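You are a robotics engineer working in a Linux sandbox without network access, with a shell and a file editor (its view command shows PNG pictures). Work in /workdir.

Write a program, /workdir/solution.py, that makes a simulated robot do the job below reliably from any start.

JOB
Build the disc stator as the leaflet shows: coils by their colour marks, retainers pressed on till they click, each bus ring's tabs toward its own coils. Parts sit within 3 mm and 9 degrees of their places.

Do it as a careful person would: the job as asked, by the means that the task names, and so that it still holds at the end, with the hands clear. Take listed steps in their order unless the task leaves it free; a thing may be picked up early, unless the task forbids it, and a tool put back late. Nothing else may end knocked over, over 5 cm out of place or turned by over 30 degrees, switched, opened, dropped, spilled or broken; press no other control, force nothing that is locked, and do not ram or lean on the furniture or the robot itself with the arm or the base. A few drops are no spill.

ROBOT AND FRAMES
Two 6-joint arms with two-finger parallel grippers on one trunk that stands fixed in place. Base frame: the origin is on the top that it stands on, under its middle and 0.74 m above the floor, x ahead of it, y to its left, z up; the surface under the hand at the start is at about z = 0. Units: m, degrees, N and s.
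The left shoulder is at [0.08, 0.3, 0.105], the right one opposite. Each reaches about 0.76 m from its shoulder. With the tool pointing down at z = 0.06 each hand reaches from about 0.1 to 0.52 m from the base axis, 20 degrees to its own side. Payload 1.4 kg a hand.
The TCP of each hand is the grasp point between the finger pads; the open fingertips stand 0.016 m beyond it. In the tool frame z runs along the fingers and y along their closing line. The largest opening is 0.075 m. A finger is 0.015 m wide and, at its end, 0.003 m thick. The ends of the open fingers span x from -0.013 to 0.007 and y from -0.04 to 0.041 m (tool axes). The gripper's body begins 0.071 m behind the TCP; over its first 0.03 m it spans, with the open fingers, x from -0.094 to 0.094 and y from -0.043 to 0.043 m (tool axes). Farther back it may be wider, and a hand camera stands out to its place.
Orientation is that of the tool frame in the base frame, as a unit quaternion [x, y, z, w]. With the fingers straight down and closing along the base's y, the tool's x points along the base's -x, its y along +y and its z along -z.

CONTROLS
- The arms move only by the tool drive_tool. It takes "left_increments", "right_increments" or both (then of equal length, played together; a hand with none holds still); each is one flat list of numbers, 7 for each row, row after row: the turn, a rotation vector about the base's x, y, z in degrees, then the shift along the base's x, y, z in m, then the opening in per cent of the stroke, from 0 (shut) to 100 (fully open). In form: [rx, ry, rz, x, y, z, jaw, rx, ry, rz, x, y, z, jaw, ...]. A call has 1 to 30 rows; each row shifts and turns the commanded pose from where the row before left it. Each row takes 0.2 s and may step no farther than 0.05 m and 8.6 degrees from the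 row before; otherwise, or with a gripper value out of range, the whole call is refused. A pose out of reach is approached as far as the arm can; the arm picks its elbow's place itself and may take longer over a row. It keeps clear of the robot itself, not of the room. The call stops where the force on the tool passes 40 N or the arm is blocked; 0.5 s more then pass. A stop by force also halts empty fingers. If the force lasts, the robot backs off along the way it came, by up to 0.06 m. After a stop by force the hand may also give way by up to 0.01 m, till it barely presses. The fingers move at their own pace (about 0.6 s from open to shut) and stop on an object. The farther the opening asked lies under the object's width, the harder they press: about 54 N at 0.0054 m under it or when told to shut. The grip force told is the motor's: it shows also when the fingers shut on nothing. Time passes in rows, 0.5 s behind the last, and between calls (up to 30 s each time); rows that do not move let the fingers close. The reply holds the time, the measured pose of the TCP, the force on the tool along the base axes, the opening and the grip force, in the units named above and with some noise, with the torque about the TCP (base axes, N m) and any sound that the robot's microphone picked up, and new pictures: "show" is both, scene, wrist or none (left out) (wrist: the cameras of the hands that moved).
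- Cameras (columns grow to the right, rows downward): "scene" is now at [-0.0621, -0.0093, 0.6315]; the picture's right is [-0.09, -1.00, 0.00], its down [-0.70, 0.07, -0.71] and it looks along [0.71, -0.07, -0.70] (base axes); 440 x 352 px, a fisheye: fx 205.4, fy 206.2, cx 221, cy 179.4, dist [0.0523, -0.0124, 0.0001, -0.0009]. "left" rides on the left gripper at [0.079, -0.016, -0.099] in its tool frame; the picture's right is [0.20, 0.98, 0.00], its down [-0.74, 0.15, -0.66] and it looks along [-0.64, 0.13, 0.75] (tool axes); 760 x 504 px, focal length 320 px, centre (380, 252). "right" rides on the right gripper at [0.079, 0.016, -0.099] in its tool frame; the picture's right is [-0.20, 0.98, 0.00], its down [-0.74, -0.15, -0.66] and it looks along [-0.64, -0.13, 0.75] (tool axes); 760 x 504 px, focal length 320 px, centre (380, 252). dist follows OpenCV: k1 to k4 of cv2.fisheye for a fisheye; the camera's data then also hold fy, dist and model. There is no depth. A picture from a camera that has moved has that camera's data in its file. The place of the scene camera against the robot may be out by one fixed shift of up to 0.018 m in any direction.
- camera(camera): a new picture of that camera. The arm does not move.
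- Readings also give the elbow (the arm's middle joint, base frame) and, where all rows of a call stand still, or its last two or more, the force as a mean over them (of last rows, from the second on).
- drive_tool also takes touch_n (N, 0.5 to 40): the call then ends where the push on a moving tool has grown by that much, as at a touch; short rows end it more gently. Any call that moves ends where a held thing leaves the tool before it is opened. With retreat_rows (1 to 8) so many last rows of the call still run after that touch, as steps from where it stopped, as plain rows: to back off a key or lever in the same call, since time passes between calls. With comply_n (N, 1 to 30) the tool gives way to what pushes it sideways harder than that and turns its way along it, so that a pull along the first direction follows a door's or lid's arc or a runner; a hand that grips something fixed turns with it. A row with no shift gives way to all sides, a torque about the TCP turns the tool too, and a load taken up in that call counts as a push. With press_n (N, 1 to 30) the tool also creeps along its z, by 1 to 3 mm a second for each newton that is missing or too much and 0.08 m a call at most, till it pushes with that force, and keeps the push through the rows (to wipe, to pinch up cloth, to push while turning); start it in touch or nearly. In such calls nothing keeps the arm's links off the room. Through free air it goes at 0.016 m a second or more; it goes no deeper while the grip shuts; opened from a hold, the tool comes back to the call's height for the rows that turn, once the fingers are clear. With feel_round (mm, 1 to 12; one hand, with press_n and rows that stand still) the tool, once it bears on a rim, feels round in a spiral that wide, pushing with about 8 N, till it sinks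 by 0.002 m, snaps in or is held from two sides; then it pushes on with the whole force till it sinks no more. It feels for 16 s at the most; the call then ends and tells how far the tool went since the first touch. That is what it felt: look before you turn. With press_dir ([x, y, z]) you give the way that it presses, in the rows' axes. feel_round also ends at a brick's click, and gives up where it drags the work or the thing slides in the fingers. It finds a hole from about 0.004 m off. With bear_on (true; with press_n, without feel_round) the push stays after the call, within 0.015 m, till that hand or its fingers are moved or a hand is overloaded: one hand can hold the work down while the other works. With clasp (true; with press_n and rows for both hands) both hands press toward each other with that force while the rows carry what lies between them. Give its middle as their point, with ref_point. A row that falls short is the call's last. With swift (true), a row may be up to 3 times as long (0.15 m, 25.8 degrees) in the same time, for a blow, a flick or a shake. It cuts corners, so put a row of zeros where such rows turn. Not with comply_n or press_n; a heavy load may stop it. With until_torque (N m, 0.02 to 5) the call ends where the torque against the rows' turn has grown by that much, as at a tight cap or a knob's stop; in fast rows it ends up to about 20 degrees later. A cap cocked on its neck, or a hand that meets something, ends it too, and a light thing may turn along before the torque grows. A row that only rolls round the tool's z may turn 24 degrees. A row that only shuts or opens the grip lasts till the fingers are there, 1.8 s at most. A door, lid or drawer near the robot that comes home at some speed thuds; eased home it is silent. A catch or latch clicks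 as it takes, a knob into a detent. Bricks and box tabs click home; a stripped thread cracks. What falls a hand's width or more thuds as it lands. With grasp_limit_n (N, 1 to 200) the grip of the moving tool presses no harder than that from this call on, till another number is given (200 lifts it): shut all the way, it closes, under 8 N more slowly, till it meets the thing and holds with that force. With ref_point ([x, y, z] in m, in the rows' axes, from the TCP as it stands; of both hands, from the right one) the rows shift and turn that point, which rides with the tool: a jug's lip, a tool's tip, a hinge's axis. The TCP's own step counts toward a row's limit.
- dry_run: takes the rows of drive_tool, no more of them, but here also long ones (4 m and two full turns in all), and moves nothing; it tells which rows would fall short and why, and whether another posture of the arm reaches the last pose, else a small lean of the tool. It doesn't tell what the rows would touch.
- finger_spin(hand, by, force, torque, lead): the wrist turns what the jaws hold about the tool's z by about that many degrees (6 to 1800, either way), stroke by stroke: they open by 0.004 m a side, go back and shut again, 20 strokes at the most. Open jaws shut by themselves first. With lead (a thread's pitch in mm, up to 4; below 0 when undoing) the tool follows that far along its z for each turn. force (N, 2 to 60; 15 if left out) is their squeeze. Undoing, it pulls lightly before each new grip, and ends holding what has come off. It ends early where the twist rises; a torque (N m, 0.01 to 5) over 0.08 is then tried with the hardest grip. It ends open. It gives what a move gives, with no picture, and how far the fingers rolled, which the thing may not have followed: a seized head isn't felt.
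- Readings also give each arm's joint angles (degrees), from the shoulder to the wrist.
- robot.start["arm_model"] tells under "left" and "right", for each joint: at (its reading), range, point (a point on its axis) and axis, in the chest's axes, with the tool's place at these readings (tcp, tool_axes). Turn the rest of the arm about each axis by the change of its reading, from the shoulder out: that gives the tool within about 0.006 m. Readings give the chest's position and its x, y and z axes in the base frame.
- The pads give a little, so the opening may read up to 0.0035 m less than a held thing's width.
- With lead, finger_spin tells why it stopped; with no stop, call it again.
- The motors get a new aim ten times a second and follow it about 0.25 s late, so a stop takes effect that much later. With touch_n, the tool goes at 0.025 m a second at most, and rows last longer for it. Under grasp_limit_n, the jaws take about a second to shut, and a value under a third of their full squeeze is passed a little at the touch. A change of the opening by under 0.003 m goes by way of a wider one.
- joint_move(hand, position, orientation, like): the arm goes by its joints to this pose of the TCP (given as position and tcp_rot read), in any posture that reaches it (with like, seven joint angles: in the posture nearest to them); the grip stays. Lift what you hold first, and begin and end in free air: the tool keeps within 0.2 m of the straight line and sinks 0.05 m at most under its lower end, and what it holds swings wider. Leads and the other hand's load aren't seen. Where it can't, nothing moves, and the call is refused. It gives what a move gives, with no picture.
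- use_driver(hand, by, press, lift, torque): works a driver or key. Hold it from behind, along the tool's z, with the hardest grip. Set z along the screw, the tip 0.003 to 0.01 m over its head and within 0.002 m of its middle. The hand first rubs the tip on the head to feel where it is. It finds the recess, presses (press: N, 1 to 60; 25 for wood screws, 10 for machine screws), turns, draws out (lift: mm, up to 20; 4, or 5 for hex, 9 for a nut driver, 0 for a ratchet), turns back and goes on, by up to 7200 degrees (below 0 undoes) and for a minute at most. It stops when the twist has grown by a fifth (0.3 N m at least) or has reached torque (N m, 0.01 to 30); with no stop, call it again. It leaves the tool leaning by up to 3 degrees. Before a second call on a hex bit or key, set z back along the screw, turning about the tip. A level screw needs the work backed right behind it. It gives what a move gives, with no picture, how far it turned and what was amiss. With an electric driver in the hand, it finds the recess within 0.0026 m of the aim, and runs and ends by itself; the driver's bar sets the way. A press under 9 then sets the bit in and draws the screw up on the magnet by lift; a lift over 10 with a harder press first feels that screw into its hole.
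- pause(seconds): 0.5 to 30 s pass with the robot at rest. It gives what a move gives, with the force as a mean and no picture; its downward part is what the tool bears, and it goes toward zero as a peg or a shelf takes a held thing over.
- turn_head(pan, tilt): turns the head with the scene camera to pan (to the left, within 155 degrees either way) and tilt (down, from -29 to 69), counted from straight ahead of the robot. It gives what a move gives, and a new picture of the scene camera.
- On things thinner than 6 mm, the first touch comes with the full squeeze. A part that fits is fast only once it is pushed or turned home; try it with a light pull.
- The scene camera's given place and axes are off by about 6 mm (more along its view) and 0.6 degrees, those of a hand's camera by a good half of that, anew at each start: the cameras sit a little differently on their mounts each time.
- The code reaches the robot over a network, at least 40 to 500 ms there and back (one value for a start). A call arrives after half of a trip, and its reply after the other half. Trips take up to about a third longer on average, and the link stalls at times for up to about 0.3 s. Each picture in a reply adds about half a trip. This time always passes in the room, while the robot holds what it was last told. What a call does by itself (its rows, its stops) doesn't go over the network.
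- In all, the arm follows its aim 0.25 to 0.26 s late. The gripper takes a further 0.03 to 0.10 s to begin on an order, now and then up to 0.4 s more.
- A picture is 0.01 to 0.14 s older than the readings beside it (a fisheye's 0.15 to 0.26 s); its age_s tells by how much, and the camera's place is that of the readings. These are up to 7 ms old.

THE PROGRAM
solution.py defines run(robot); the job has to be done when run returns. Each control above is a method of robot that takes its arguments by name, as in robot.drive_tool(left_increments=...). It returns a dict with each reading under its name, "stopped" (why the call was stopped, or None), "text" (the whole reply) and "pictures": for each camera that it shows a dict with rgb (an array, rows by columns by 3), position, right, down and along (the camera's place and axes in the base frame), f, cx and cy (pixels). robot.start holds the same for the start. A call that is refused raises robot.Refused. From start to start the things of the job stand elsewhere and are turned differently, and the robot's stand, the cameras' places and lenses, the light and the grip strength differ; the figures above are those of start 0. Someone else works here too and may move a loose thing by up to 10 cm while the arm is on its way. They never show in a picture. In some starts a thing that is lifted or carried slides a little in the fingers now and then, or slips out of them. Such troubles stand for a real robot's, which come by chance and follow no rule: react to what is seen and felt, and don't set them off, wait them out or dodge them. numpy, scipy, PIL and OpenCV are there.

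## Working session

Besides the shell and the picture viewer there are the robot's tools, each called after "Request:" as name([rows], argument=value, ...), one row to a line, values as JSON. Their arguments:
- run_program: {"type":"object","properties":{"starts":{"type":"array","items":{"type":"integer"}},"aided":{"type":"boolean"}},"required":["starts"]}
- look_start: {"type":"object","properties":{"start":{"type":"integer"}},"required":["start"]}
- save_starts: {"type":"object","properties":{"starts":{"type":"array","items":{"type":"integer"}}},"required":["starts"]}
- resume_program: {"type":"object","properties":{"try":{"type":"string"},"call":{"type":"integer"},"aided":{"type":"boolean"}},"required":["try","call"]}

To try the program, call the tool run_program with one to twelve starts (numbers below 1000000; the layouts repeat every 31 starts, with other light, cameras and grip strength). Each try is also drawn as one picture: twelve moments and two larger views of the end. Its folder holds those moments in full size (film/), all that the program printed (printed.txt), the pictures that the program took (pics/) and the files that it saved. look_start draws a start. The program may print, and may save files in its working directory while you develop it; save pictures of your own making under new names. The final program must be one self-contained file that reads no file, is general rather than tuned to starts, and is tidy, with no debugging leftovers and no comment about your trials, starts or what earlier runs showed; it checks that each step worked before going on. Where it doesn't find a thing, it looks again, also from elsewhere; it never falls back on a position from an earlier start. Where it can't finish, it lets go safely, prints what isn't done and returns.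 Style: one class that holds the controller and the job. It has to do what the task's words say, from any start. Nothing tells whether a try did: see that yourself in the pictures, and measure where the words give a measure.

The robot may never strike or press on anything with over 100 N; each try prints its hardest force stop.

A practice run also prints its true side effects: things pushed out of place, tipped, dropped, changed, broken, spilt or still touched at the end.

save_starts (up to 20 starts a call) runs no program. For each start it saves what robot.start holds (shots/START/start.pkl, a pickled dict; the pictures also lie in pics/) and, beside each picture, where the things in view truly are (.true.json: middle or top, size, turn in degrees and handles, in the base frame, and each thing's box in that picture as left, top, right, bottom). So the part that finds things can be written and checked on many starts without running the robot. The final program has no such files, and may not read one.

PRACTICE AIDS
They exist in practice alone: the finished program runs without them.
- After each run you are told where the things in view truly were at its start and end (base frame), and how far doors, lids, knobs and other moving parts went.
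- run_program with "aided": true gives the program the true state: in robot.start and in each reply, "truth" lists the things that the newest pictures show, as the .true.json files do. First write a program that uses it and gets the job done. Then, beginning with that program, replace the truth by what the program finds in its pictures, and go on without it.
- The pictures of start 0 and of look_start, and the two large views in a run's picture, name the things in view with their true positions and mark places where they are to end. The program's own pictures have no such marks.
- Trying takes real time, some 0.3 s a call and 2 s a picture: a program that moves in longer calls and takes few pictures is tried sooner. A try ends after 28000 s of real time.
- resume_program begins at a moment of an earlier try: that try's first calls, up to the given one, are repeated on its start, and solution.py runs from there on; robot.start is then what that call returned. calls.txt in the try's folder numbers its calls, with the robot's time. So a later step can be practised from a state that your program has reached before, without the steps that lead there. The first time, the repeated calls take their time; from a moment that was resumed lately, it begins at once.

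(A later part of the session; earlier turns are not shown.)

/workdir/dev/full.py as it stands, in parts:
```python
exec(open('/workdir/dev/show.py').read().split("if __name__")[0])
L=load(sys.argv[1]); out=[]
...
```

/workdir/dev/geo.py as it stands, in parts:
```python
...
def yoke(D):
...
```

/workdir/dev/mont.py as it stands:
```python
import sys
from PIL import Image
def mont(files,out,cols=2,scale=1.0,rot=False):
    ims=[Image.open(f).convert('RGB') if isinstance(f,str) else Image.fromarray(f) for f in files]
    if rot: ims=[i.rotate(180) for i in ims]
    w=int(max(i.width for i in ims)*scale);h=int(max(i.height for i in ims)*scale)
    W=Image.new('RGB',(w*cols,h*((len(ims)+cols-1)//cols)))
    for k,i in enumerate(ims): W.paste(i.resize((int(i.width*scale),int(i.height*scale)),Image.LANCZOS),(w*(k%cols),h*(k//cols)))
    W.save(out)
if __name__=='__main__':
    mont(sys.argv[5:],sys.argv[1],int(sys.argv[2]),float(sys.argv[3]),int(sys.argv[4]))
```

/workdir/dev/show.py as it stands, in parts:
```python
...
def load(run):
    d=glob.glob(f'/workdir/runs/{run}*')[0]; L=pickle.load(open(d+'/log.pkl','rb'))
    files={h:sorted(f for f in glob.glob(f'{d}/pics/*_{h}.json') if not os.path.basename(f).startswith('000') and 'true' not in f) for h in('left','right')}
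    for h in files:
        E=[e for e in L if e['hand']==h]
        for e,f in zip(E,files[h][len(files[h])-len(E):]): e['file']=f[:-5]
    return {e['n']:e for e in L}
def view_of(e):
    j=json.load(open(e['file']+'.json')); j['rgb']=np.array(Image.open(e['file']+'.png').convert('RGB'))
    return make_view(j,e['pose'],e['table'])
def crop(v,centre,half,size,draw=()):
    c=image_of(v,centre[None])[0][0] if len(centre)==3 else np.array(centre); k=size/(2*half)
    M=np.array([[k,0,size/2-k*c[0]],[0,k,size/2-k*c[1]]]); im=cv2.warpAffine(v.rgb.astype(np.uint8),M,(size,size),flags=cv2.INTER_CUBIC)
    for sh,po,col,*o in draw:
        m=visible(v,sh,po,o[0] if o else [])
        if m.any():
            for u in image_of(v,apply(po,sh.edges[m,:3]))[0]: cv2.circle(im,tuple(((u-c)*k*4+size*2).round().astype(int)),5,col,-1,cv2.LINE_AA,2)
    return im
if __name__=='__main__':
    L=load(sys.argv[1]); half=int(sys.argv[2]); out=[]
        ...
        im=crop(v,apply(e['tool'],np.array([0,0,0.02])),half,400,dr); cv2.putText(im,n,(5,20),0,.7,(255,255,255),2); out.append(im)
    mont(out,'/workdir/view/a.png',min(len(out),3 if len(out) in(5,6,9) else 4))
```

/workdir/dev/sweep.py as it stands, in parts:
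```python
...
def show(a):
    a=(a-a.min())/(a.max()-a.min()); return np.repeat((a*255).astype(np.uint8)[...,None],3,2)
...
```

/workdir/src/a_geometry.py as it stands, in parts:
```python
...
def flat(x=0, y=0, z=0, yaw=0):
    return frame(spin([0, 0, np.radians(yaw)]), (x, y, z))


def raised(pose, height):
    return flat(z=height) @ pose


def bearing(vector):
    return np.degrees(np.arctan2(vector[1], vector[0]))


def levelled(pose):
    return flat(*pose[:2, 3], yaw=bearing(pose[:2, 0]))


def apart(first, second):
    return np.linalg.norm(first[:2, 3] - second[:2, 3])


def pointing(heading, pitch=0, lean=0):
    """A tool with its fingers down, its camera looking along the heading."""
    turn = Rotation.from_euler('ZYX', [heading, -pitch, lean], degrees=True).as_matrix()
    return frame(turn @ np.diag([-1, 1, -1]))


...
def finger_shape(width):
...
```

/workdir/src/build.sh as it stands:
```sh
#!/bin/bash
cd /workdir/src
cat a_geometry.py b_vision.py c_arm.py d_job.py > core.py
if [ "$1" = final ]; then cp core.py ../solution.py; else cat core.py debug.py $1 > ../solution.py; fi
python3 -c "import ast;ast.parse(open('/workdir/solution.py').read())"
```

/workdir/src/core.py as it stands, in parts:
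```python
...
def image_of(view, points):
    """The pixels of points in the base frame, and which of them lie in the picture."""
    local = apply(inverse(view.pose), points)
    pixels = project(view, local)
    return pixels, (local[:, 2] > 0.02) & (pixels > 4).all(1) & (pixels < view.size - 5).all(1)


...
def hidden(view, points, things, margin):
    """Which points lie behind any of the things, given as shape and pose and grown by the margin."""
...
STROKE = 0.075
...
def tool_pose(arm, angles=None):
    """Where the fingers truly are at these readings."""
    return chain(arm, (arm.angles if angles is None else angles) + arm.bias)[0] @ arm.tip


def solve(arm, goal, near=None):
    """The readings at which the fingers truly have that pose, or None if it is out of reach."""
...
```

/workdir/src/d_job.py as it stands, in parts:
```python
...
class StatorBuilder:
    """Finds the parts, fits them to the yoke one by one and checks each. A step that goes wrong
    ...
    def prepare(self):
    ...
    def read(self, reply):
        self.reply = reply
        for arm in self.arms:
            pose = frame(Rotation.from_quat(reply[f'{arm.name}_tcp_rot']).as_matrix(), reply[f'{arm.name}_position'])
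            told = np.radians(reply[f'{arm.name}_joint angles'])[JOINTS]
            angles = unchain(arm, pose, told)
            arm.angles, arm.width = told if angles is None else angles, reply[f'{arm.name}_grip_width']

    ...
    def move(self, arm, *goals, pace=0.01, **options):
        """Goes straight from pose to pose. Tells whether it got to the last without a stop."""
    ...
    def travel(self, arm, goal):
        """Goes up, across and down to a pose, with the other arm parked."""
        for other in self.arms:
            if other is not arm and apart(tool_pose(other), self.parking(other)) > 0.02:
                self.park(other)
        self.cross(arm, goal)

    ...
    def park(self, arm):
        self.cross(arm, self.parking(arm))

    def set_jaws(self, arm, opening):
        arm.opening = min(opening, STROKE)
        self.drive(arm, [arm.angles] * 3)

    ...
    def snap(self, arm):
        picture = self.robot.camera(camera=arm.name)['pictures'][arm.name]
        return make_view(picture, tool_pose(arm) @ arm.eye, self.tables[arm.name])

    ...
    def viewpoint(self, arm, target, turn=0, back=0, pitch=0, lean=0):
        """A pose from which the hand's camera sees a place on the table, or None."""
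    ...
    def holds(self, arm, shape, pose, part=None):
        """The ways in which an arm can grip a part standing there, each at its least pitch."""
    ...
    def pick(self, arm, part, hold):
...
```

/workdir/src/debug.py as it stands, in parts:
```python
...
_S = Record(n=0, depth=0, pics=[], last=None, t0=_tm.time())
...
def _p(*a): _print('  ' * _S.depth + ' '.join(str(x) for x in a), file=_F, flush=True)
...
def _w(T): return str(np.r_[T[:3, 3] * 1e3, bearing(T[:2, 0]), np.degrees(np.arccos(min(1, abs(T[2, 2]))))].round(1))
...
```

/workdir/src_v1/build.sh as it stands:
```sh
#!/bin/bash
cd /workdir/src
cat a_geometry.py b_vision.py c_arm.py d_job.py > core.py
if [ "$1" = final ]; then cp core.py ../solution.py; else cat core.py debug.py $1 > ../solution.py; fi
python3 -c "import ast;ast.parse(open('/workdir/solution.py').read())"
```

```bash
cd /workdir/runs; for s in 1 2 4 8 9 12 13 14; do echo "== $s $(grep 'adjust left' 015_start$s/dbg.txt | tail -1 | cut -c1-90)"; grep -A5 -E "choose .* pitch (-?[1-9])" 015_start$s/dbg.txt | grep -E "choose|refind" | grep -A2 -E "pitch -?[1-9]" | cut -c1-130 | head -12; done
```

```text
== 1 adjust left 8 share 0.99 286 rms 0.89 [-0.06 -0.11  1.1  -0.45 -0.73  1.86] [ 0.61 -0.25 -
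#75 t=136.6 choose left red coil [552.7 385.    0.5 -25.9   0.1] pitch 24 w 0.033 cost 4.0 cpu 0.1
  #77 refind [555.6 385.    2.1 -25.1   0.6] tool [ 549.5  383.1   63.8 -116.5   23.7]
  #80 refind [554.9 383.4   1.2 -25.    0.5] tool [ 555.7  381.5   31.5 -115.2   24.5]
== 2 adjust left 6 share 1.00 244 rms 0.60 [ 0.04  0.14 -0.73 -5.47  0.44  0.92] [-0.06 -0.14 -
== 4 adjust left 6 share 1.00 295 rms 0.64 [ 0.01 -0.21 -0.14 -3.25  1.86  1.14] [ 0.81 -0.52 -
#130 t=202.9 choose left yellow coil [ 538.6  409.6    1.5 -102.9    0.4] pitch 12 w 0.033 cost 2.7 cpu 0.0
  #132 refind [ 534.1  408.2   -1.4 -102.8    0.6] tool [537.4 411.5  68.5 167.   12.3]
  #135 refind [ 538.8  410.3    3.8 -102.7    0.6] tool [532.2 408.   29.5 167.2  11.3]
--
#251 t=368.6 choose right retainer [ 496.8 -182.2   -0.5   16.9    0.3] pitch 12 w 0.028 cost 2.0 cpu 4.3
  #254 refind [ 503.6 -174.7   -0.5   11.4    0.4] tool [ 493.4 -182.6   63.8 -163.    12. ]
  #257 refind [ 505.  -173.    -3.4   10.5    0.4] tool [ 501.2 -174.7   21.5 -168.5   11.7]
--
#394 t=580.6 choose left retainer [487.3  30.6  -0.4   6.5   0.3] pitch -15 w 0.028 cost 2.7 cpu 1.4
  #397 refind [486.2  29.3   0.4   6.5   0. ] tool [485.7  32.2  61.7 -99.2  15.5]
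  #400 refind [486.2  29.3   0.4   6.5   0. ] tool [485.7  29.2  23.8 -98.5  14.7]
== 8 adjust left 8 share 1.00 279 rms 0.94 [-0.03 -0.09  1.09  1.34  1.53  1.94] [ 0.89 -0.12 -
#340 t=578.1 choose left retainer [437.2 -55.9  -2.5  -6.    0.4] pitch -15 w 0.028 cost 2.7 cpu 0.9
  #342 refind [439.2 -60.    1.3  -6.    0.1] tool [437.2 -54.4  62.2  24.1  14.8]
  #345 refind [437.6 -61.    2.1  -6.    0.1] tool [437.4 -59.1  22.1  23.8  15.2]
== 9 adjust left 8 share 0.99 283 rms 1.07 [-0.12 -0.09  0.97 -1.46  0.73 -1.23] [ 0.51 -0.44 -
#477 t=882.3 choose right yellow bus ring [ 155.7 -310.5    1.6   42.6    0.2] pitch -30 w 0.044 cost 8.0 cpu 0.2
  #479 refind [ 154.4 -307.4    1.8   43.     0.1] tool [ 156.1 -308.6   62.3 -107.7   29.9]
  #482 refind [ 153.7 -306.8    2.2   43.     0. ] tool [ 154.5 -305.3   21.3 -106.8   30. ]
== 12 adjust left 7 share 1.00 290 rms 0.85 [ 0.03 -0.14  0.63 -1.66  1.47 -0.9 ] [ 0.77 -0.3  -
#69 t=126.9 choose left red coil [158.9 198.    1.8  20.7   0.2] pitch -30 w 0.033 cost 5.6 cpu 0.1
  #71 refind [158.9 198.    1.8  20.7   0.2] tool [159.8 194.8  63.7 110.5  29.7]
  #74 refind [158.9 198.    1.8  20.7   0.2] tool [159.9 194.6  31.2 110.8  30.5]
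== 13 adjust left 6 share 1.00 293 rms 0.96 [ 0.04 -0.13  2.37  4.25  2.51  1.13] [ 0.53  0.15 -
== 14 adjust left 8 share 1.00 274 rms 0.87 [-0.08 -0.18  1.   -1.08  1.94  2.71] [ 0.69 -0.23 -
```

```bash
cd /workdir/src; cat > exp_b.py <<'E'

def _build(self):
    self.prepare()
    rng = np.random.default_rng(int(abs(self.yoke[0, 3]) * 1e6))
    spots = []
    for shape, seats in [self.steps[0], self.steps[0], self.steps[1], self.steps[1], self.steps[2], self.steps[2], self.steps[3], self.steps[3], self.steps[3], self.steps[3], self.steps[4]]:
        try:
            parts = [p for p in self.loose if p.shape is shape and all(apart(p.pose, s) > 0.06 for s in spots)]
            opts = [(h.cost, arm, p, h) for p in parts for arm in self.arms if apart(p.pose, arm.base) < 0.5 for h in self.holds(arm, shape, levelled(p.pose), p)[:1]]
            if not opts: continue
            _, arm, part, hold = min(opts, key=lambda o: o[0])
            place = levelled(part.pose)
            self.pick(arm, part, hold)
            for _ in range(30):
                goal = flat(*place[:2, 3], 0.1) @ pointing(bearing(-tool_pose(arm)[:2, 0]), rng.uniform(-50, 50), rng.uniform(-50, 50))
                if solve(arm, goal, arm.angles) is not None and goal[2, 2] > -0.75: break
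            self.move(arm, raised(tool_pose(arm), 0.03)); self.move(arm, goal, pace=0.03)
            arm.held = None; self.set_jaws(arm, STROKE)
            spots.append(place); _p('DROP', shape.name, _w(place))
            for turn, pitch in ((0, 0), (70, 10), (-70, 20)):
                pose = self.viewpoint(arm, place, turn, 0, pitch)
                if pose is not None: self.travel(arm, pose); self.snap(arm); _p('VIEW', _S.n)
        except RuntimeError as e:
            _p('ERR', e); arm.held = None; self.set_jaws(arm, STROKE)
    for arm in self.arms: self.park(arm)
StatorBuilder.build = _build
E
./build.sh exp_b.py
```

```text
(no output)
```

Request:
run_program(starts=[0,3,7])

```text
start 0: the program ran to its end; ended at 370 s after 198 calls; force stops 0; side effects: none; picture: runs/016_start0/film.png
truly, at the start (base frame, m): red coil middle [0.279, 0.255, 0.016], turned -112.0 degrees; blue coil middle [0.295, 0.453, 0.016], turned -147.0 degrees; blue coil middle [0.404, 0.217, 0.016], turned -14.0 degrees; red coil middle [0.487, 0.355, 0.016], turned -97.0 degrees; yellow coil middle [0.399, 0.371, 0.016], turned -2.0 degrees; red bus ring middle [0.536, -0.26, 0.004], turned 101.0 degrees; yellow bus ring middle [0.337, -0.374, 0.004], turned 71.0 degrees; blue bus ring middle [0.193, -0.174, 0.004], turned -128.0 degrees; coil retainer middle [0.187, 0.02, 0.006], turned 146.0 degrees; coil retainer middle [0.394, -0.1, 0.006], turned -157.0 degrees; coil retainer middle [0.26, -0.099, 0.006], turned 152.0 degrees; coil retainer middle [0.383, -0.152, 0.006], turned -175.0 degrees; coil retainer middle [0.491, -0.116, 0.006], turned -172.0 degrees; coil retainer middle [0.312, -0.204, 0.006], turned -123.0 degrees; stator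 yoke middle [0.32, 0.08, 0.034], turned -90.0 degrees; leaflet middle [0.648, 0.08, 0.133], turned -86.0 degrees
truly, at the end (base frame, m): red coil middle [0.331, 0.243, 0.017], turned -54.0 degrees; yellow coil middle [0.263, 0.338, 0.016], turned -14.0 degrees; blue coil middle [0.404, 0.217, 0.016], turned -14.0 degrees; red coil middle [0.492, 0.357, 0.016], turned -97.0 degrees; yellow coil middle [0.407, 0.495, 0.016], turned -115.0 degrees; red bus ring middle [0.538, -0.261, 0.004], turned 99.0 degrees; yellow bus ring middle [0.337, -0.374, 0.004], turned 71.0 degrees; blue bus ring middle [0.193, -0.174, 0.004], turned -128.0 degrees; coil retainer middle [0.196, -0.076, 0.014], turned 69.0 degrees; coil retainer middle [0.394, -0.099, 0.006], turned -157.0 degrees; coil retainer middle [0.27, -0.214, 0.006], turned 107.0 degrees; coil retainer middle [0.398, -0.127, 0.006], turned 145.0 degrees; coil retainer middle [0.418, -0.201, 0.006], turned 103.0 degrees; stator yoke middle [0.32, 0.08, 0.034], turned -90.0 degrees
#198 cpu 20 real 384

start 3: the program ran to its end; ended at 480 s after 207 calls; force stops 0; side effects: none; picture: runs/016_start3/film.png
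truly, at the start (base frame, m): red coil middle [0.313, 0.279, 0.016], turned 73.0 degrees; yellow coil middle [0.324, 0.415, 0.016], turned -52.0 degrees; blue coil middle [0.469, 0.191, 0.016], turned 92.0 degrees; red coil middle [0.446, 0.397, 0.016], turned 50.0 degrees; yellow coil middle [0.507, 0.471, 0.016], turned -116.0 degrees; red bus ring middle [0.394, -0.226, 0.004], turned -136.0 degrees; yellow bus ring middle [0.263, -0.39, 0.004], turned -26.0 degrees; blue bus ring middle [0.175, -0.23, 0.004], turned 97.0 degrees; coil retainer middle [0.18, -0.025, 0.006], turned 5.0 degrees; coil retainer middle [0.208, -0.14, 0.006], turned 127.0 degrees; coil retainer middle [0.249, -0.013, 0.006], turned -167.0 degrees; coil retainer middle [0.34, -0.07, 0.006], turned -123.0 degrees; coil retainer middle [0.396, -0.048, 0.006], turned 176.0 degrees; coil retainer middle [0.367, -0.152, 0.006], turned 95.0 degrees; stator yoke middle [0.32, 0.13, 0.034], turned -90.0 degrees; leaflet middle [0.645, 0.195, 0.133], turned -89.0 degrees
truly, at the end (base frame, m): red coil middle [0.496, 0.226, 0.016], turned 64.0 degrees; yellow coil middle [0.292, 0.463, 0.017], turned 80.0 degrees; blue coil middle [0.263, 0.521, 0.016], turned 7.0 degrees; blue coil middle [0.468, 0.191, 0.016], turned 91.0 degrees; red coil middle [0.359, 0.463, 0.012], turned 122.0 degrees; yellow coil middle [0.51, 0.473, 0.016], turned -120.0 degrees; red bus ring middle [0.323, -0.287, 0.004], turned -95.0 degrees; yellow bus ring middle [0.263, -0.39, 0.004], turned -26.0 degrees; blue bus ring middle [0.175, -0.23, 0.004], turned 97.0 degrees; coil retainer middle [0.263, 0.034, 0.006], turned -34.0 degrees; coil retainer middle [0.296, -0.064, 0.006], turned -88.0 degrees;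 coil retainer middle [0.349, -0.102, 0.006], turned -118.0 degrees; coil retainer middle [0.344, -0.067, 0.006], turned -124.0 degrees; coil retainer middle [0.396, -0.048, 0.006], turned 176.0 degrees; coil retainer middle [0.367, -0.152, 0.006], turned 95.0 degrees; stator yoke middle [0.32, 0.13, 0.034], turned -90.0 degrees
#207 cpu 26 real 464

start 7: the program ran to its end; ended at 392 s after 213 calls; force stops 1, the hardest at 41 N; side effects: none; picture: runs/016_start7/film.png
truly, at the start (base frame, m): red coil middle [0.362, 0.365, 0.016], turned 157.0 degrees; yellow coil middle [0.197, 0.341, 0.016], turned -24.0 degrees; blue coil middle [0.229, 0.555, 0.016], turned -32.0 degrees; blue coil middle [0.455, 0.373, 0.016], turned -41.0 degrees; yellow coil middle [0.312, 0.448, 0.016], turned -98.0 degrees; red bus ring middle [0.401, -0.163, 0.004], turned -64.0 degrees; yellow bus ring middle [0.457, -0.3, 0.004], turned -162.0 degrees; blue bus ring middle [0.111, -0.173, 0.004], turned -58.0 degrees; coil retainer middle [0.22, 0.033, 0.006], turned 116.0 degrees; coil retainer middle [0.166, -0.088, 0.006], turned -97.0 degrees; coil retainer middle [0.441, 0.061, 0.006], turned 175.0 degrees; coil retainer middle [0.296, -0.013, 0.006], turned 147.0 degrees; coil retainer middle [0.348, 0.034, 0.006], turned -169.0 degrees; coil retainer middle [0.387, -0.079, 0.006], turned -122.0 degrees; stator yoke middle [0.32, 0.18, 0.034], turned -90.0 degrees; leaflet middle [0.641, 0.168, 0.133], turned -90.0 degrees
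truly, at the end (base frame, m): red coil middle [0.455, 0.453, 0.012], turned 86.0 degrees; yellow coil middle [0.186, 0.339, 0.016], turned -68.0 degrees; blue coil middle [0.401, 0.451, 0.022], turned 53.0 degrees; red coil middle [0.543, 0.418, 0.016], turned -102.0 degrees; yellow coil middle [0.285, 0.384, 0.012], turned 77.0 degrees; red bus ring middle [0.376, -0.137, 0.004], turned -82.0 degrees; yellow bus ring middle [0.457, -0.3, 0.004], turned -162.0 degrees; blue bus ring middle [0.111, -0.173, 0.004], turned -58.0 degrees; coil retainer middle [0.22, 0.033, 0.006], turned 116.0 degrees; coil retainer middle [0.279, -0.129, 0.006], turned -16.0 degrees; coil retainer middle [0.441, 0.061, 0.006], turned 175.0 degrees; coil retainer middle [0.286, -0.019, 0.006], turned 177.0 degrees; coil retainer middle [0.313, 0.011, 0.006], turned 168.0 degrees; coil retainer middle [0.301, -0.053, 0.006], turned -7.0 degrees; stator yoke middle [0.32, 0.18, 0.034], turned -90.0 degrees
#213 cpu 24 real 416
```

```bash
cd /workdir; grep -h -E "DROP|VIEW|ERR" runs/016_start7/dbg.txt | tr '\n' ' ' | cut -c1-1500; echo; grep -B3 -A3 "stopped" runs/016_start7/dbg.txt | cut -c1-250 | head -20; cat > dev/near.py <<'E'
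exec(open('/workdir/dev/show.py').read().split("if __name__")[0])
def nearest(run,xy,k=2,after=0):
    L=load(run); C=[]
    for n,e in L.items():
        if n<after or e['held']: continue
        v=Record(pose=e['pose'],focal=np.array([320,320.]),centre=np.array([380,252.]),size=np.array([760,504]),dist=None)
        p=np.r_[xy,0.012]; px,ok=image_of(v,p[None])
        if ok[0] and 40<px[0,0]<720 and px[0,1]>35 and not hidden(v,p[None],[(finger_shape(e['width']),e['tool'])],0.01)[0]: C.append((np.linalg.norm(p-e['pose'][:3,3]),n))
    return [L[n] for _,n in sorted(C)[:k]]
if __name__=='__main__':
    out=[]
    for run,xy,after in eval(sys.argv[1]):
        for e in nearest(run,xy,int(sys.argv[2]),after):
            im=crop(view_of(e),np.r_[xy,0.012],int(sys.argv[3]),300); cv2.putText(im,f"{run[-1]}:{e['n']}",(5,20),0,.6,(255,255,255),2); out.append(im)
    mont(out,'/workdir/view/a.png',5)
E
grep -h -E "DROP|VIEW|ERR" runs/016_start3/dbg.txt | tr '\n' ' ' | cut -c1-1500;echo; grep -h -E "DROP|VIEW|ERR" runs/016_start0/dbg.txt | tr '\n' ' ' | cut -c1-1500
```

```text
DROP red coil [351.5 371.7   0.  156.2   0. ] VIEW 59 VIEW 61 VIEW 63 ERR the way is out of reach DROP yellow coil [301.8 455.    0.  -98.4   0. ] VIEW 89 VIEW 91 VIEW 93 DROP yellow coil [186.2 348.    0.  -23.7   0. ] VIEW 106 VIEW 108 DROP blue coil [443.4 377.7   0.  -41.6   0. ] VIEW 121 VIEW 123 VIEW 125 DROP retainer [381.3 -79.2   0.   -1.7   0. ] VIEW 141 VIEW 143 ERR the fingers did not close on it DROP retainer [339.9  37.7   0.   -2.8   0. ] VIEW 174 VIEW 176 VIEW 178 DROP retainer [155.7 -89.2   0.    6.7   0. ] VIEW 193 VIEW 195 DROP red bus ring [ 391.9 -160.6    0.   115.8    0. ] VIEW 209 VIEW 211 

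VIEW 141
VIEW 143
  #146 refind [287.5  -8.6   1.2  -4.    0.1] tool [287.  -13.3  62.7 176.3   0.2]
  #148 {'touch_n': 10} F [-2.0, 2.2, 0.3] z 0.032 w 0.0399 stopped in row 6 (left hand): TOUCH []
  #149 refind [286.   -9.    1.4  -4.    0.1] tool [284.4  -7.8  33.2 176.    0.6]
  #151 refind [284.9  -9.3  -0.2  -4.    0. ] tool [284.5  -8.2  30.2 176.    0.8]
  #153 refind [280.   -8.3  -0.5   3.6   0.2] tool [281.8  -7.4  26.  175.6   0.3]
  #155 refind [277.1  -8.4  -0.5  -3.8   0.3] tool [ 277.6   -7.9   22.8 -177.3    0.7]
  #157 {} F [3.0, 2.6, 16.9] z 0.0296 w 0.0388 stops so far: 1, the hardest at 41 N | stopped in row 1 (left hand): the force on the tool passed its limit at 41 N (the readings are from after the stop); the commanded pose is now the measured one []
  #158 {} F [2.5, 2.4, 18.1] z 0.0294 w 0.0388 stops so far: 1, the hardest at 41 N []
ERR the fingers did not close on it
#159 {} F [1.4, 5.1, 16.9] z 0.0296 w 0.0743 stops so far: 1, the hardest at 41 N []
DROP red coil [448.8 400.8   0.   49.6   0. ] VIEW 65 VIEW 67 VIEW 69 DROP red coil [320.  280.1   0.   73.3   0. ] VIEW 82 VIEW 84 VIEW 86 ERR it slipped out of the fingers ERR the way is out of reach DROP blue coil [238.  468.3   0.  -71.1   0. ] VIEW 118 VIEW 120 VIEW 122 ERR there is no room for the fingers DROP retainer [252.8 -13.4   0.   -3.1   0. ] VIEW 140 VIEW 142 VIEW 144 ERR there is no room for the fingers DROP retainer [183.  -27.3   0.    0.    0. ] VIEW 164 VIEW 166 VIEW 168 DROP retainer [ 218.1 -145.     0.    -7.2    0. ] VIEW 184 VIEW 186 DROP red bus ring [ 391.5 -232.     0.    43.2    0. ] VIEW 201 VIEW 203 VIEW 205 

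DROP red coil [ 279.3  259.6    0.  -112.4    0. ] VIEW 59 VIEW 61 VIEW 63 ERR the way is out of reach DROP yellow coil [397.  374.4   0.   -1.4   0. ] VIEW 85 VIEW 87 VIEW 89 DROP yellow coil [146.8 346.4   0.  109.8   0. ] ERR it is no longer where it stood ERR it is no longer where it stood DROP retainer [191.8  21.3   0.   -0.9   0. ] VIEW 128 VIEW 130 VIEW 132 DROP retainer [265.  -99.4   0.    0.    0. ] VIEW 148 VIEW 150 VIEW 152 DROP retainer [ 319.1 -202.5    0.    -0.     0. ] VIEW 166 VIEW 168 VIEW 170 DROP retainer [ 392.1 -149.3    0.     0.1    0. ] VIEW 185 VIEW 187 ERR the way is out of reach 
```

```bash
cd /workdir; python3 dev/near.py "[('016_start7',(.445,.46),58),('016_start7',(.391,.458),120),('016_start7',(.275,.391),88),('016_start3',(.362,.465),64),('016_start0',(.331,.247),58),('016_start0',(.2,-.076),127),('016_start0',(.276,-.214),147),('016_start0',(.425,-.2),165),('016_start3',(.266,.034),140),('016_start3',(.3,-.064),163)]" 2 55
```

```text
(no output)
```

View /workdir/view/a.png

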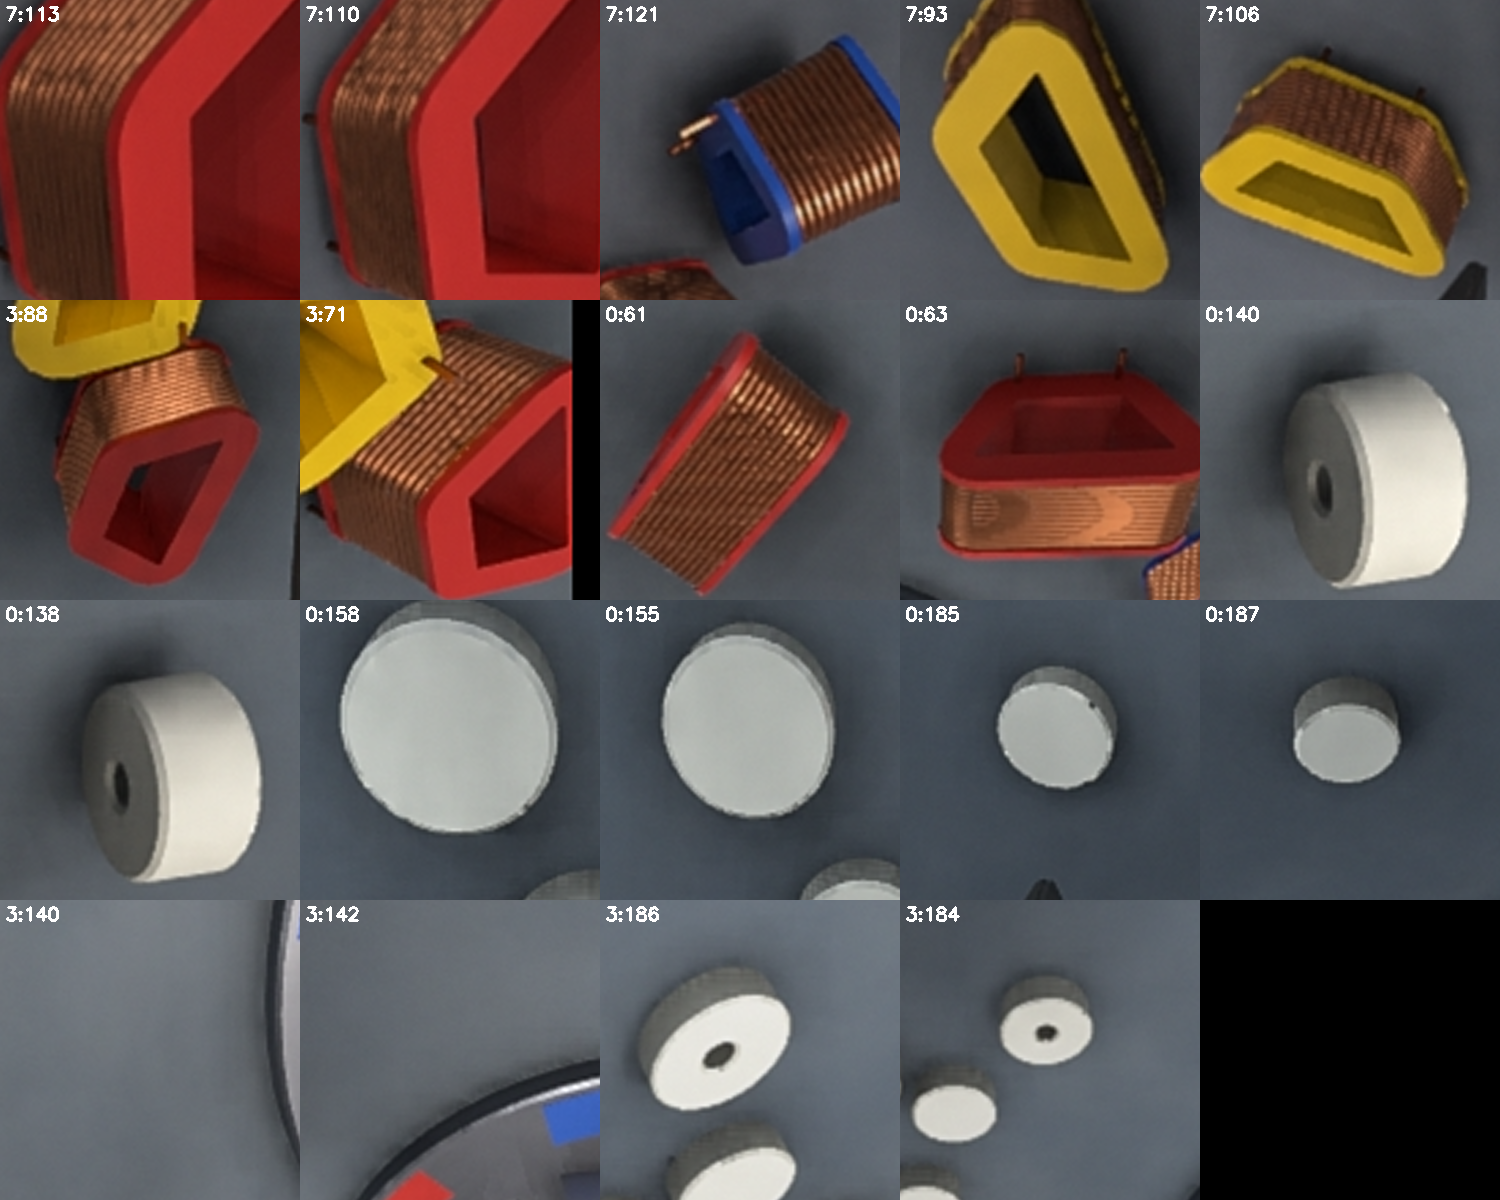

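```bash
cd /workdir/runs; f() { sed -n $2p 015_start$1/dbg.txt | grep -v " held \[" | sed 's/stopped in row//; s/(left hand)//; s/(right hand)//' | cut -c1-150; echo ====; }; f 4 268,307; f 12 385,418; grep -E "CHECK|snap" 015_start8/dbg.txt | sed 's/stopped in row//; s/(left hand)//' | cut -c1-130 | sed -n 7,20p
```

```text
     yoke [335.1  78.9  -0.1  90.    0.2] 0.97 158 ERR [ 1.68  0.52  9.87 -0.08 -0.28 -0.03]
     yoke [334.9  78.7  -0.5  90.    0.2] 0.98 128 ERR [-0.09  1.04 10.69  0.03  0.35 -0.01]
     yoke [334.5  79.1  -0.8  90.1   0.1] 0.97 128 ERR [ 0.43  1.02 10.12 -0.03  0.04  0.05]
     yoke [334.5  78.8  -0.7  90.1   0.2] 0.97 147 ERR [ 0.18  0.13  9.82 -0.2   0.06  0.16]
  #306 {'touch_n': 6} F [-1.7, -1.5, 0.2] z 0.0592 w 0.0267  5 : TOUCH []
     yoke [334.9  78.9  -0.5  90.1   0.3] 0.99 144 ERR [-0.07 -0.19  5.53 -0.27  0.25  0.18]
     yoke [334.5  79.   -0.3  90.1   0.2] 0.97 157 ERR [-0.62 -0.21 13.11 -0.39  0.16  0.22]
     yoke [334.8  79.2  -0.8  90.    0.2] 0.98 129 ERR [-0.23 -0.76 12.59 -0.43 -0.19 -0.05]
     yoke [335.8  78.3  -0.2  89.9   0.2] 0.97 145 ERR [-0.24 -1.36  6.81 -0.46 -0.09  0.08]
     yoke [335.9  78.3  -0.1  89.9   0.2] 0.99 142 ERR [ 1.38 -0.43 10.35  0.04  0.23  0.1 ]
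     yoke [335.1  78.6  -0.9  90.    0.3] 0.97 113 ERR [-0.22  0.49 12.15  0.04  0.04 -0.29]
  #318 {'touch_n': 6} F [-1.0, -2.1, 0.5] z 0.0586 w 0.0267  6 : TOUCH []
     yoke [335.1  78.8  -0.8  90.    0.2] 0.99 136 ERR [-0.7   0.09  5.58  0.11  0.2  -0.19]
     yoke [336.   78.4   0.2  89.9   0.2] 0.99 154 ERR [-1.25  0.25 12.17  0.06  0.13 -0.18]
     yoke [336.   78.3  -0.1  89.9   0.2] 0.98 124 ERR [ 0.61 -0.51  9.64 -0.11 -0.15 -0.18]
     yoke [336.4  77.8  -0.4  89.8   0.2] 0.98 128 ERR [-0.41 -0.13 12.04 -0.14 -0.   -0.19]
  #326 {'touch_n': 6} F [-0.7, -1.0, -0.7] z 0.0586 w 0.0267  6 : TOUCH []
     yoke [335.5  78.5  -0.3  89.9   0.2] 0.97 143 ERR [-0.03 -0.28  5.37 -0.23  0.15 -0.19]
     yoke [335.1  78.6  -0.4  90.1   0.3] 0.97 138 ERR [-0.99  0.5  13.33 -0.15  0.14 -0.05]
     yoke [335.6  78.2  -0.6  90.    0.2] 0.97 124 ERR [ 0.07  0.05 11.96 -0.31 -0.07 -0.05]
  #332 {'touch_n': 6} F [-1.5, -1.2, 0.6] z 0.0585 w 0.0267  5 : TOUCH []
     yoke [336.1  77.9  -0.5  89.8   0.2] 0.99 138 ERR [ 0.34 -0.01  5.24 -0.44  0.18  0.12]
Trying the retainer again: it does not go onto its seat.
====
     yoke [325.2 133.2   0.7  90.4   0.2] 0.99 162 ERR [ 0.9  -0.34  8.58  0.08  0.06  0.34]
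     yoke [325.  133.1   0.6  90.3   0.2] 0.99 161 ERR [ 0.2   0.19 10.98  0.14  0.12  0.33]
  #429 {'touch_n': 6} F [-1.1, 0.3, 0.7] z 0.0528 w 0.0265  8 : TOUCH []
     yoke [324.8 133.1   0.6  90.3   0.2] 0.99 152 ERR [-0.77  0.22 -0.48  0.15  0.52  0.35]
  #431 {'touch_n': 12} F [-1.8, 1.1, 0.9] z 0.0529 w 0.0265  5 : TOUCH []
  #432 {'touch_n': 20} F [0.6, 0.5, 3.7] z 0.0524 w 0.0265  8 : TOUCH []
     yoke [324.5 133.1   1.   90.2   0.3] 0.99 164 ERR [-0.27 -0.17 10.37 -0.01 -0.01  0.45]
  #435 {'touch_n': 6} F [0.3, 0.5, 1.0] z 0.0529 w 0.0265  9 : TOUCH []
     yoke [324.6 133.3   0.8  90.3   0.1] 0.99 144 ERR [-0.63 -0.04 -0.24  0.    0.06  0.15]
  #437 {'touch_n': 12} F [-1.0, 0.3, 0.2] z 0.0528 w 0.0265  5 : TOUCH []
  #438 {'touch_n': 20} F [-1.2, 1.2, 2.1] z 0.0523 w 0.0265  8 : TOUCH []
     yoke [324.7 133.1   1.1  90.1   0.2] 0.99 160 ERR [-1.08 -0.23 10.73 -0.09 -0.34  0.27]
     yoke [325.1 133.1   1.1  90.2   0.2] 0.99 153 ERR [ 0.04 -0.04 11.23 -0.17 -0.56  0.13]
  #443 {'touch_n': 6} F [0.2, -0.6, 2.7] z 0.0527 w 0.0265  8 : TOUCH []
     yoke [324.5 133.    0.9  90.2   0.1] 0.99 145 ERR [-0.4   0.19 -0.45  0.02 -0.25  0.12]
  #445 {'touch_n': 12} F [-0.5, 1.4, 1.0] z 0.0527 w 0.0265  6 : TOUCH []
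  #446 {'touch_n': 20} F [-1.6, 0.7, 2.5] z 0.0523 w 0.0265  8 : TOUCH []
     yoke [324.6 133.    1.2  90.1   0.2] 0.98 160 ERR [-0.7   0.33 10.42  0.21 -0.2   0.15]
     yoke [324.9 132.6   0.7  90.2   0.2] 0.99 152 ERR [ 0.23 -0.5  12.1  -0.07 -0.21 -0.04]
  #451 {'touch_n': 6} F [-0.7, 1.3, 0.3] z 0.0529 w 0.0265  8 : TOUCH []
     yoke [324.2 132.4   0.7  90.1   0.2] 1.00 147 ERR [-0.39  0.12  0.1   0.02 -0.01 -0.06]
  #453 {'touch_n': 12} F [-0.2, 1.4, 1.0] z 0.0526 w 0.0265  5 : TOUCH []
  #454 {'touch_n': 20} F [-1.2, 0.6, 0.8] z 0.052 w 0.0265  8 : TOUCH []
Trying the retainer again: it does not go onto its seat.
====
  #190 {'touch_n': 6} F [1.2, -0.3, 2.3] z 0.0533 w 0.0269 heard: snap |  7 : TOUCH ['heard']
  #194 CHECK 0.98 [ 0.39  0.17 -0.97 -0.36  0.87  0.  ]
  #226 {'touch_n': 6} F [0.1, -1.1, 0.3] z 0.0523 w 0.0268 heard: snap |  8 : TOUCH ['heard']
  #230 CHECK 1.00 [ 0.08  0.03 -0.39 -0.19  0.98  0.  ]
  #251 {'touch_n': 20} F [-1.9, 0.8, 2.2] z 0.0518 w 0.0267 heard: snap |  8 : TOUCH ['heard']
  #254 CHECK 0.91 [ 0.1   0.29  0.51 -0.82  0.57  0.01]
  #294 {'touch_n': 6} F [0.4, 1.9, -1.2] z 0.0533 w 0.0267 heard: snap |  8 : TOUCH ['heard']
  #298 CHECK 1.00 [ 0.17 -0.02 -0.32 -0.16  0.76  0.  ]
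  #336 {'touch_n': 6} F [-1.0, 1.1, -1.9] z 0.0525 w 0.0267 heard: snap |  8 : TOUCH ['heard']
  #340 CHECK 0.87 [ 0.02 -0.07 -0.13  0.07 -0.47 -0.  ]
  #376 {'touch_n': 6} F [-2.8, 0.4, -3.3] z 0.0545 w 0.027 heard: snap |  7 : TOUCH ['heard']
  #380 CHECK 0.84 [ 0.07  0.06  0.21 -0.13 -0.02  0.  ]
  #404 CHECK 0.93 [0.39 0.22 1.67 0.02 0.44 0.36]
  #425 CHECK 0.91 [-0.48  0.32  1.75 -0.13 -0.05  0.2 ]
```

```bash
cd /workdir; sed -n 374,386p runs/015_start12/dbg.txt | cut -c1-150; grep -n "insert" runs/015_start12/dbg.txt | cut -c1-120; grep -n "insert" runs/015_start4/dbg.txt | cut -c1-120; python3 dev/show.py 015_start12 130 428p 430p 430 433p; cp view/a.png view/b.png; python3 dev/show.py 015_start4 130 305p 307p 307 309p; python3 dev/mont.py view/a.png 1 1 0 view/b.png view/a.png
```

```text
  #412 refind [ 270.3 -145.6    3.4   -2.8    0.1] tool [ 269.8 -144.4   24.6   -2.8    0.4]
  #414 refind [ 270.1 -145.4    3.1   -2.8    0.1] tool [ 271.9 -145.8   24.3   -3.     0.1]
  #417 held [ 0.41  0.02  0.41 -0.08  0.33  0.  ] 0.79 41 w 0.0265
#417 insert left seat [-51.2   0.   34.3  90.    0. ] held [ 1.8  0.3 20.5 -0.1  0.9]
  #420 held [ 0.25 -0.04  0.44 -0.04  0.29 -0.  ] 0.82 42 w 0.0265
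     yoke [325.6 133.9   0.5  90.4   0.1] 1.00 143 ERR [ 1.54  0.99 20.9   0.24  0.31 -0.6 ]
  #422 held [ 0.21  0.02  0.46 -0.06  0.27  0.  ] 0.92 47 w 0.0265
     yoke [325.4 133.7   0.5  90.5   0.2] 0.99 165 ERR [-0.27 -1.13  9.72 -0.16  0.11  0.05]
  #424 held [ 0.19  0.02  0.32 -0.04  0.17  0.  ] 0.92 47 w 0.0265
     yoke [325.1 133.3   0.4  90.4   0.2] 0.99 163 ERR [-0.28 -0.97 10.01 -0.22  0.29  0.15]
  #426 held [ 0.12  0.08  0.25 -0.03  0.1  -0.  ] 0.92 47 w 0.0265
     yoke [325.2 133.2   0.7  90.4   0.2] 0.99 162 ERR [ 0.9  -0.34  8.58  0.08  0.06  0.34]
  #428 held [ 0.12 -0.05  0.11 -0.01  0.01  0.  ] 0.94 48 w 0.0265
47:#56 insert left seat [51.2  0.  12.1  0.   0. ] held [ 0.1  1.4 26.1 89.9  0.1]
78:#94 insert left seat [-51.2   0.   12.1 180.    0. ] held [ -0.2  -2.9  26.3 -90.2   0.3]
94:#111 insert left seat [25.6 44.3 12.1 60.   0. ] held [ 0.2  0.6 26.2 89.9  0.1]
116:#136 insert left seat [ -25.6  -44.3   12.1 -120.     0. ] held [-0.1  0.3 27.9 90.   0.8]
132:#153 insert left seat [-25.6  44.3  12.1 120.    0. ] held [ -0.2  -0.5  26.9 -90.3   0.9]
156:#178 insert left seat [ 25.6 -44.3  12.1 -60.    0. ] held [ 0.1  2.6 26.  89.5  0.4]
177:#201 insert left seat [ 25.6  44.3  34.3 -30.    0. ] held [ -1.1   0.1  19.5 179.8   0.3]
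196:#222 insert left seat [  25.6  -44.3   34.3 -135.     0. ] held [  -0.6   -2.6   19.2 -104.8    0.3]
217:#246 insert left seat [51.2  0.  34.3 60.   0. ] held [ 1.3  1.4 20.1 29.9  0.6]
237:#268 insert left seat [-25.6  44.3  34.3 -90.    0. ] held [ 1.5  1.2 19.7 30.3  0.2]
277:#318 insert left seat [-25.6 -44.3  34.3 -15.    0. ] held [ 0.4  2.2 20.2 74.7  0.6]
377:#417 insert left seat [-51.2   0.   34.3  90.    0. ] held [ 1.8  0.3 20.5 -0.1  0.9]
430:#472 insert left seat [-51.2   0.   34.3  90.    0. ] held [  -0.4   -1.9   20.  -105.     0.4]
42:#52 insert left seat [-51.2   0.   12.1 180.    0. ] held [  0.   -1.3  28.3 -89.2   0.3]
74:#92 insert left seat [51.2  0.  12.1  0.   0. ] held [-0.   0.8 27.1 89.7  0.2]
101:#121 insert left seat [25.6 44.3 12.1 60.   0. ] held [ 0.1 -0.1 24.9 90.2  0.3]
118:#140 insert left seat [ -25.6  -44.3   12.1 -120.     0. ] held [ -0.   -2.9  24.9 -90.   12. ]
144:#167 insert left seat [-25.6  44.3  12.1 120.    0. ] held [  0.3   0.1  27.2 -89.6   0.5]
169:#192 insert left seat [ 25.6 -44.3  12.1 -60.    0. ] held [-0.1  1.9 27.9 89.9  0.4]
189:#213 insert left seat [ 51.2   0.   34.3 180.    0. ] held [ -1.5  -0.5  21.3 179.8   0.5]
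206:#232 insert left seat [ 25.6 -44.3  34.3 135.    0. ] held [  -2.    -0.5   20.  -179.7    0.2]
233:#262 insert right seat [ 25.6  44.3  34.3 -30.    0. ] held [  -2.5    0.3   20.9 -180.    12.5]
260:#291 insert right seat [-25.6  44.3  34.3 165.    0. ] held [  -1.    -1.2   19.1 -119.7    0.2]
320:#354 insert left seat [ -25.6   44.3   34.3 -105.     0. ] held [ 1.6  2.3 19.4 44.7  0.1]
337:#374 insert right seat [-51.2   0.   34.3 -90.    0. ] held [  -2.2    0.3   19.5 -179.9    0.3]
366:#405 insert left seat [-25.6 -44.3  34.3  75.    0. ] held [   0.1   -0.7   20.6 -104.7   14.8]
398:#446 insert left seat [  0.   0.  37. 180.   0.] held [  -1.8   -0.2   17.7 -179.3    0.3]
427:#484 insert left seat [   0.    0.   45. -120.    0.] held [  -1.8   -0.    16.9 -179.9    0.4]
453:#518 insert left seat [  0.   0.  53. 120.   0.] held [  -1.5   -0.1   17.1 -179.8    0.4]
428p [('retainer', 0.94, 48), ('yoke', 0.99, 161)]
430p [('retainer', 0.94, 48), ('yoke', 0.99, 152)]
430 [('retainer', 0.94, 48), ('yoke', 0.99, 152)]
305p [('retainer', 1.0, 51), ('yoke', 0.97, 147)]
307p [('retainer', 0.96, 49), ('yoke', 0.99, 144)]
307 [('retainer', 0.96, 49), ('yoke', 0.99, 144)]
309p [('retainer', 0.98, 50), ('yoke', 0.97, 157)]Traceback (most recent call last):
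  File "/workdir/dev/show.py", line 28, in <module>
    plain=n.endswith('p'); e=L[int(n.strip('p'))]; v=view_of(e); F=[(finger_shape(e['width']),e['tool'])]
                             ~^^^^^^^^^^^^^^^^^^^
KeyError: 433
```

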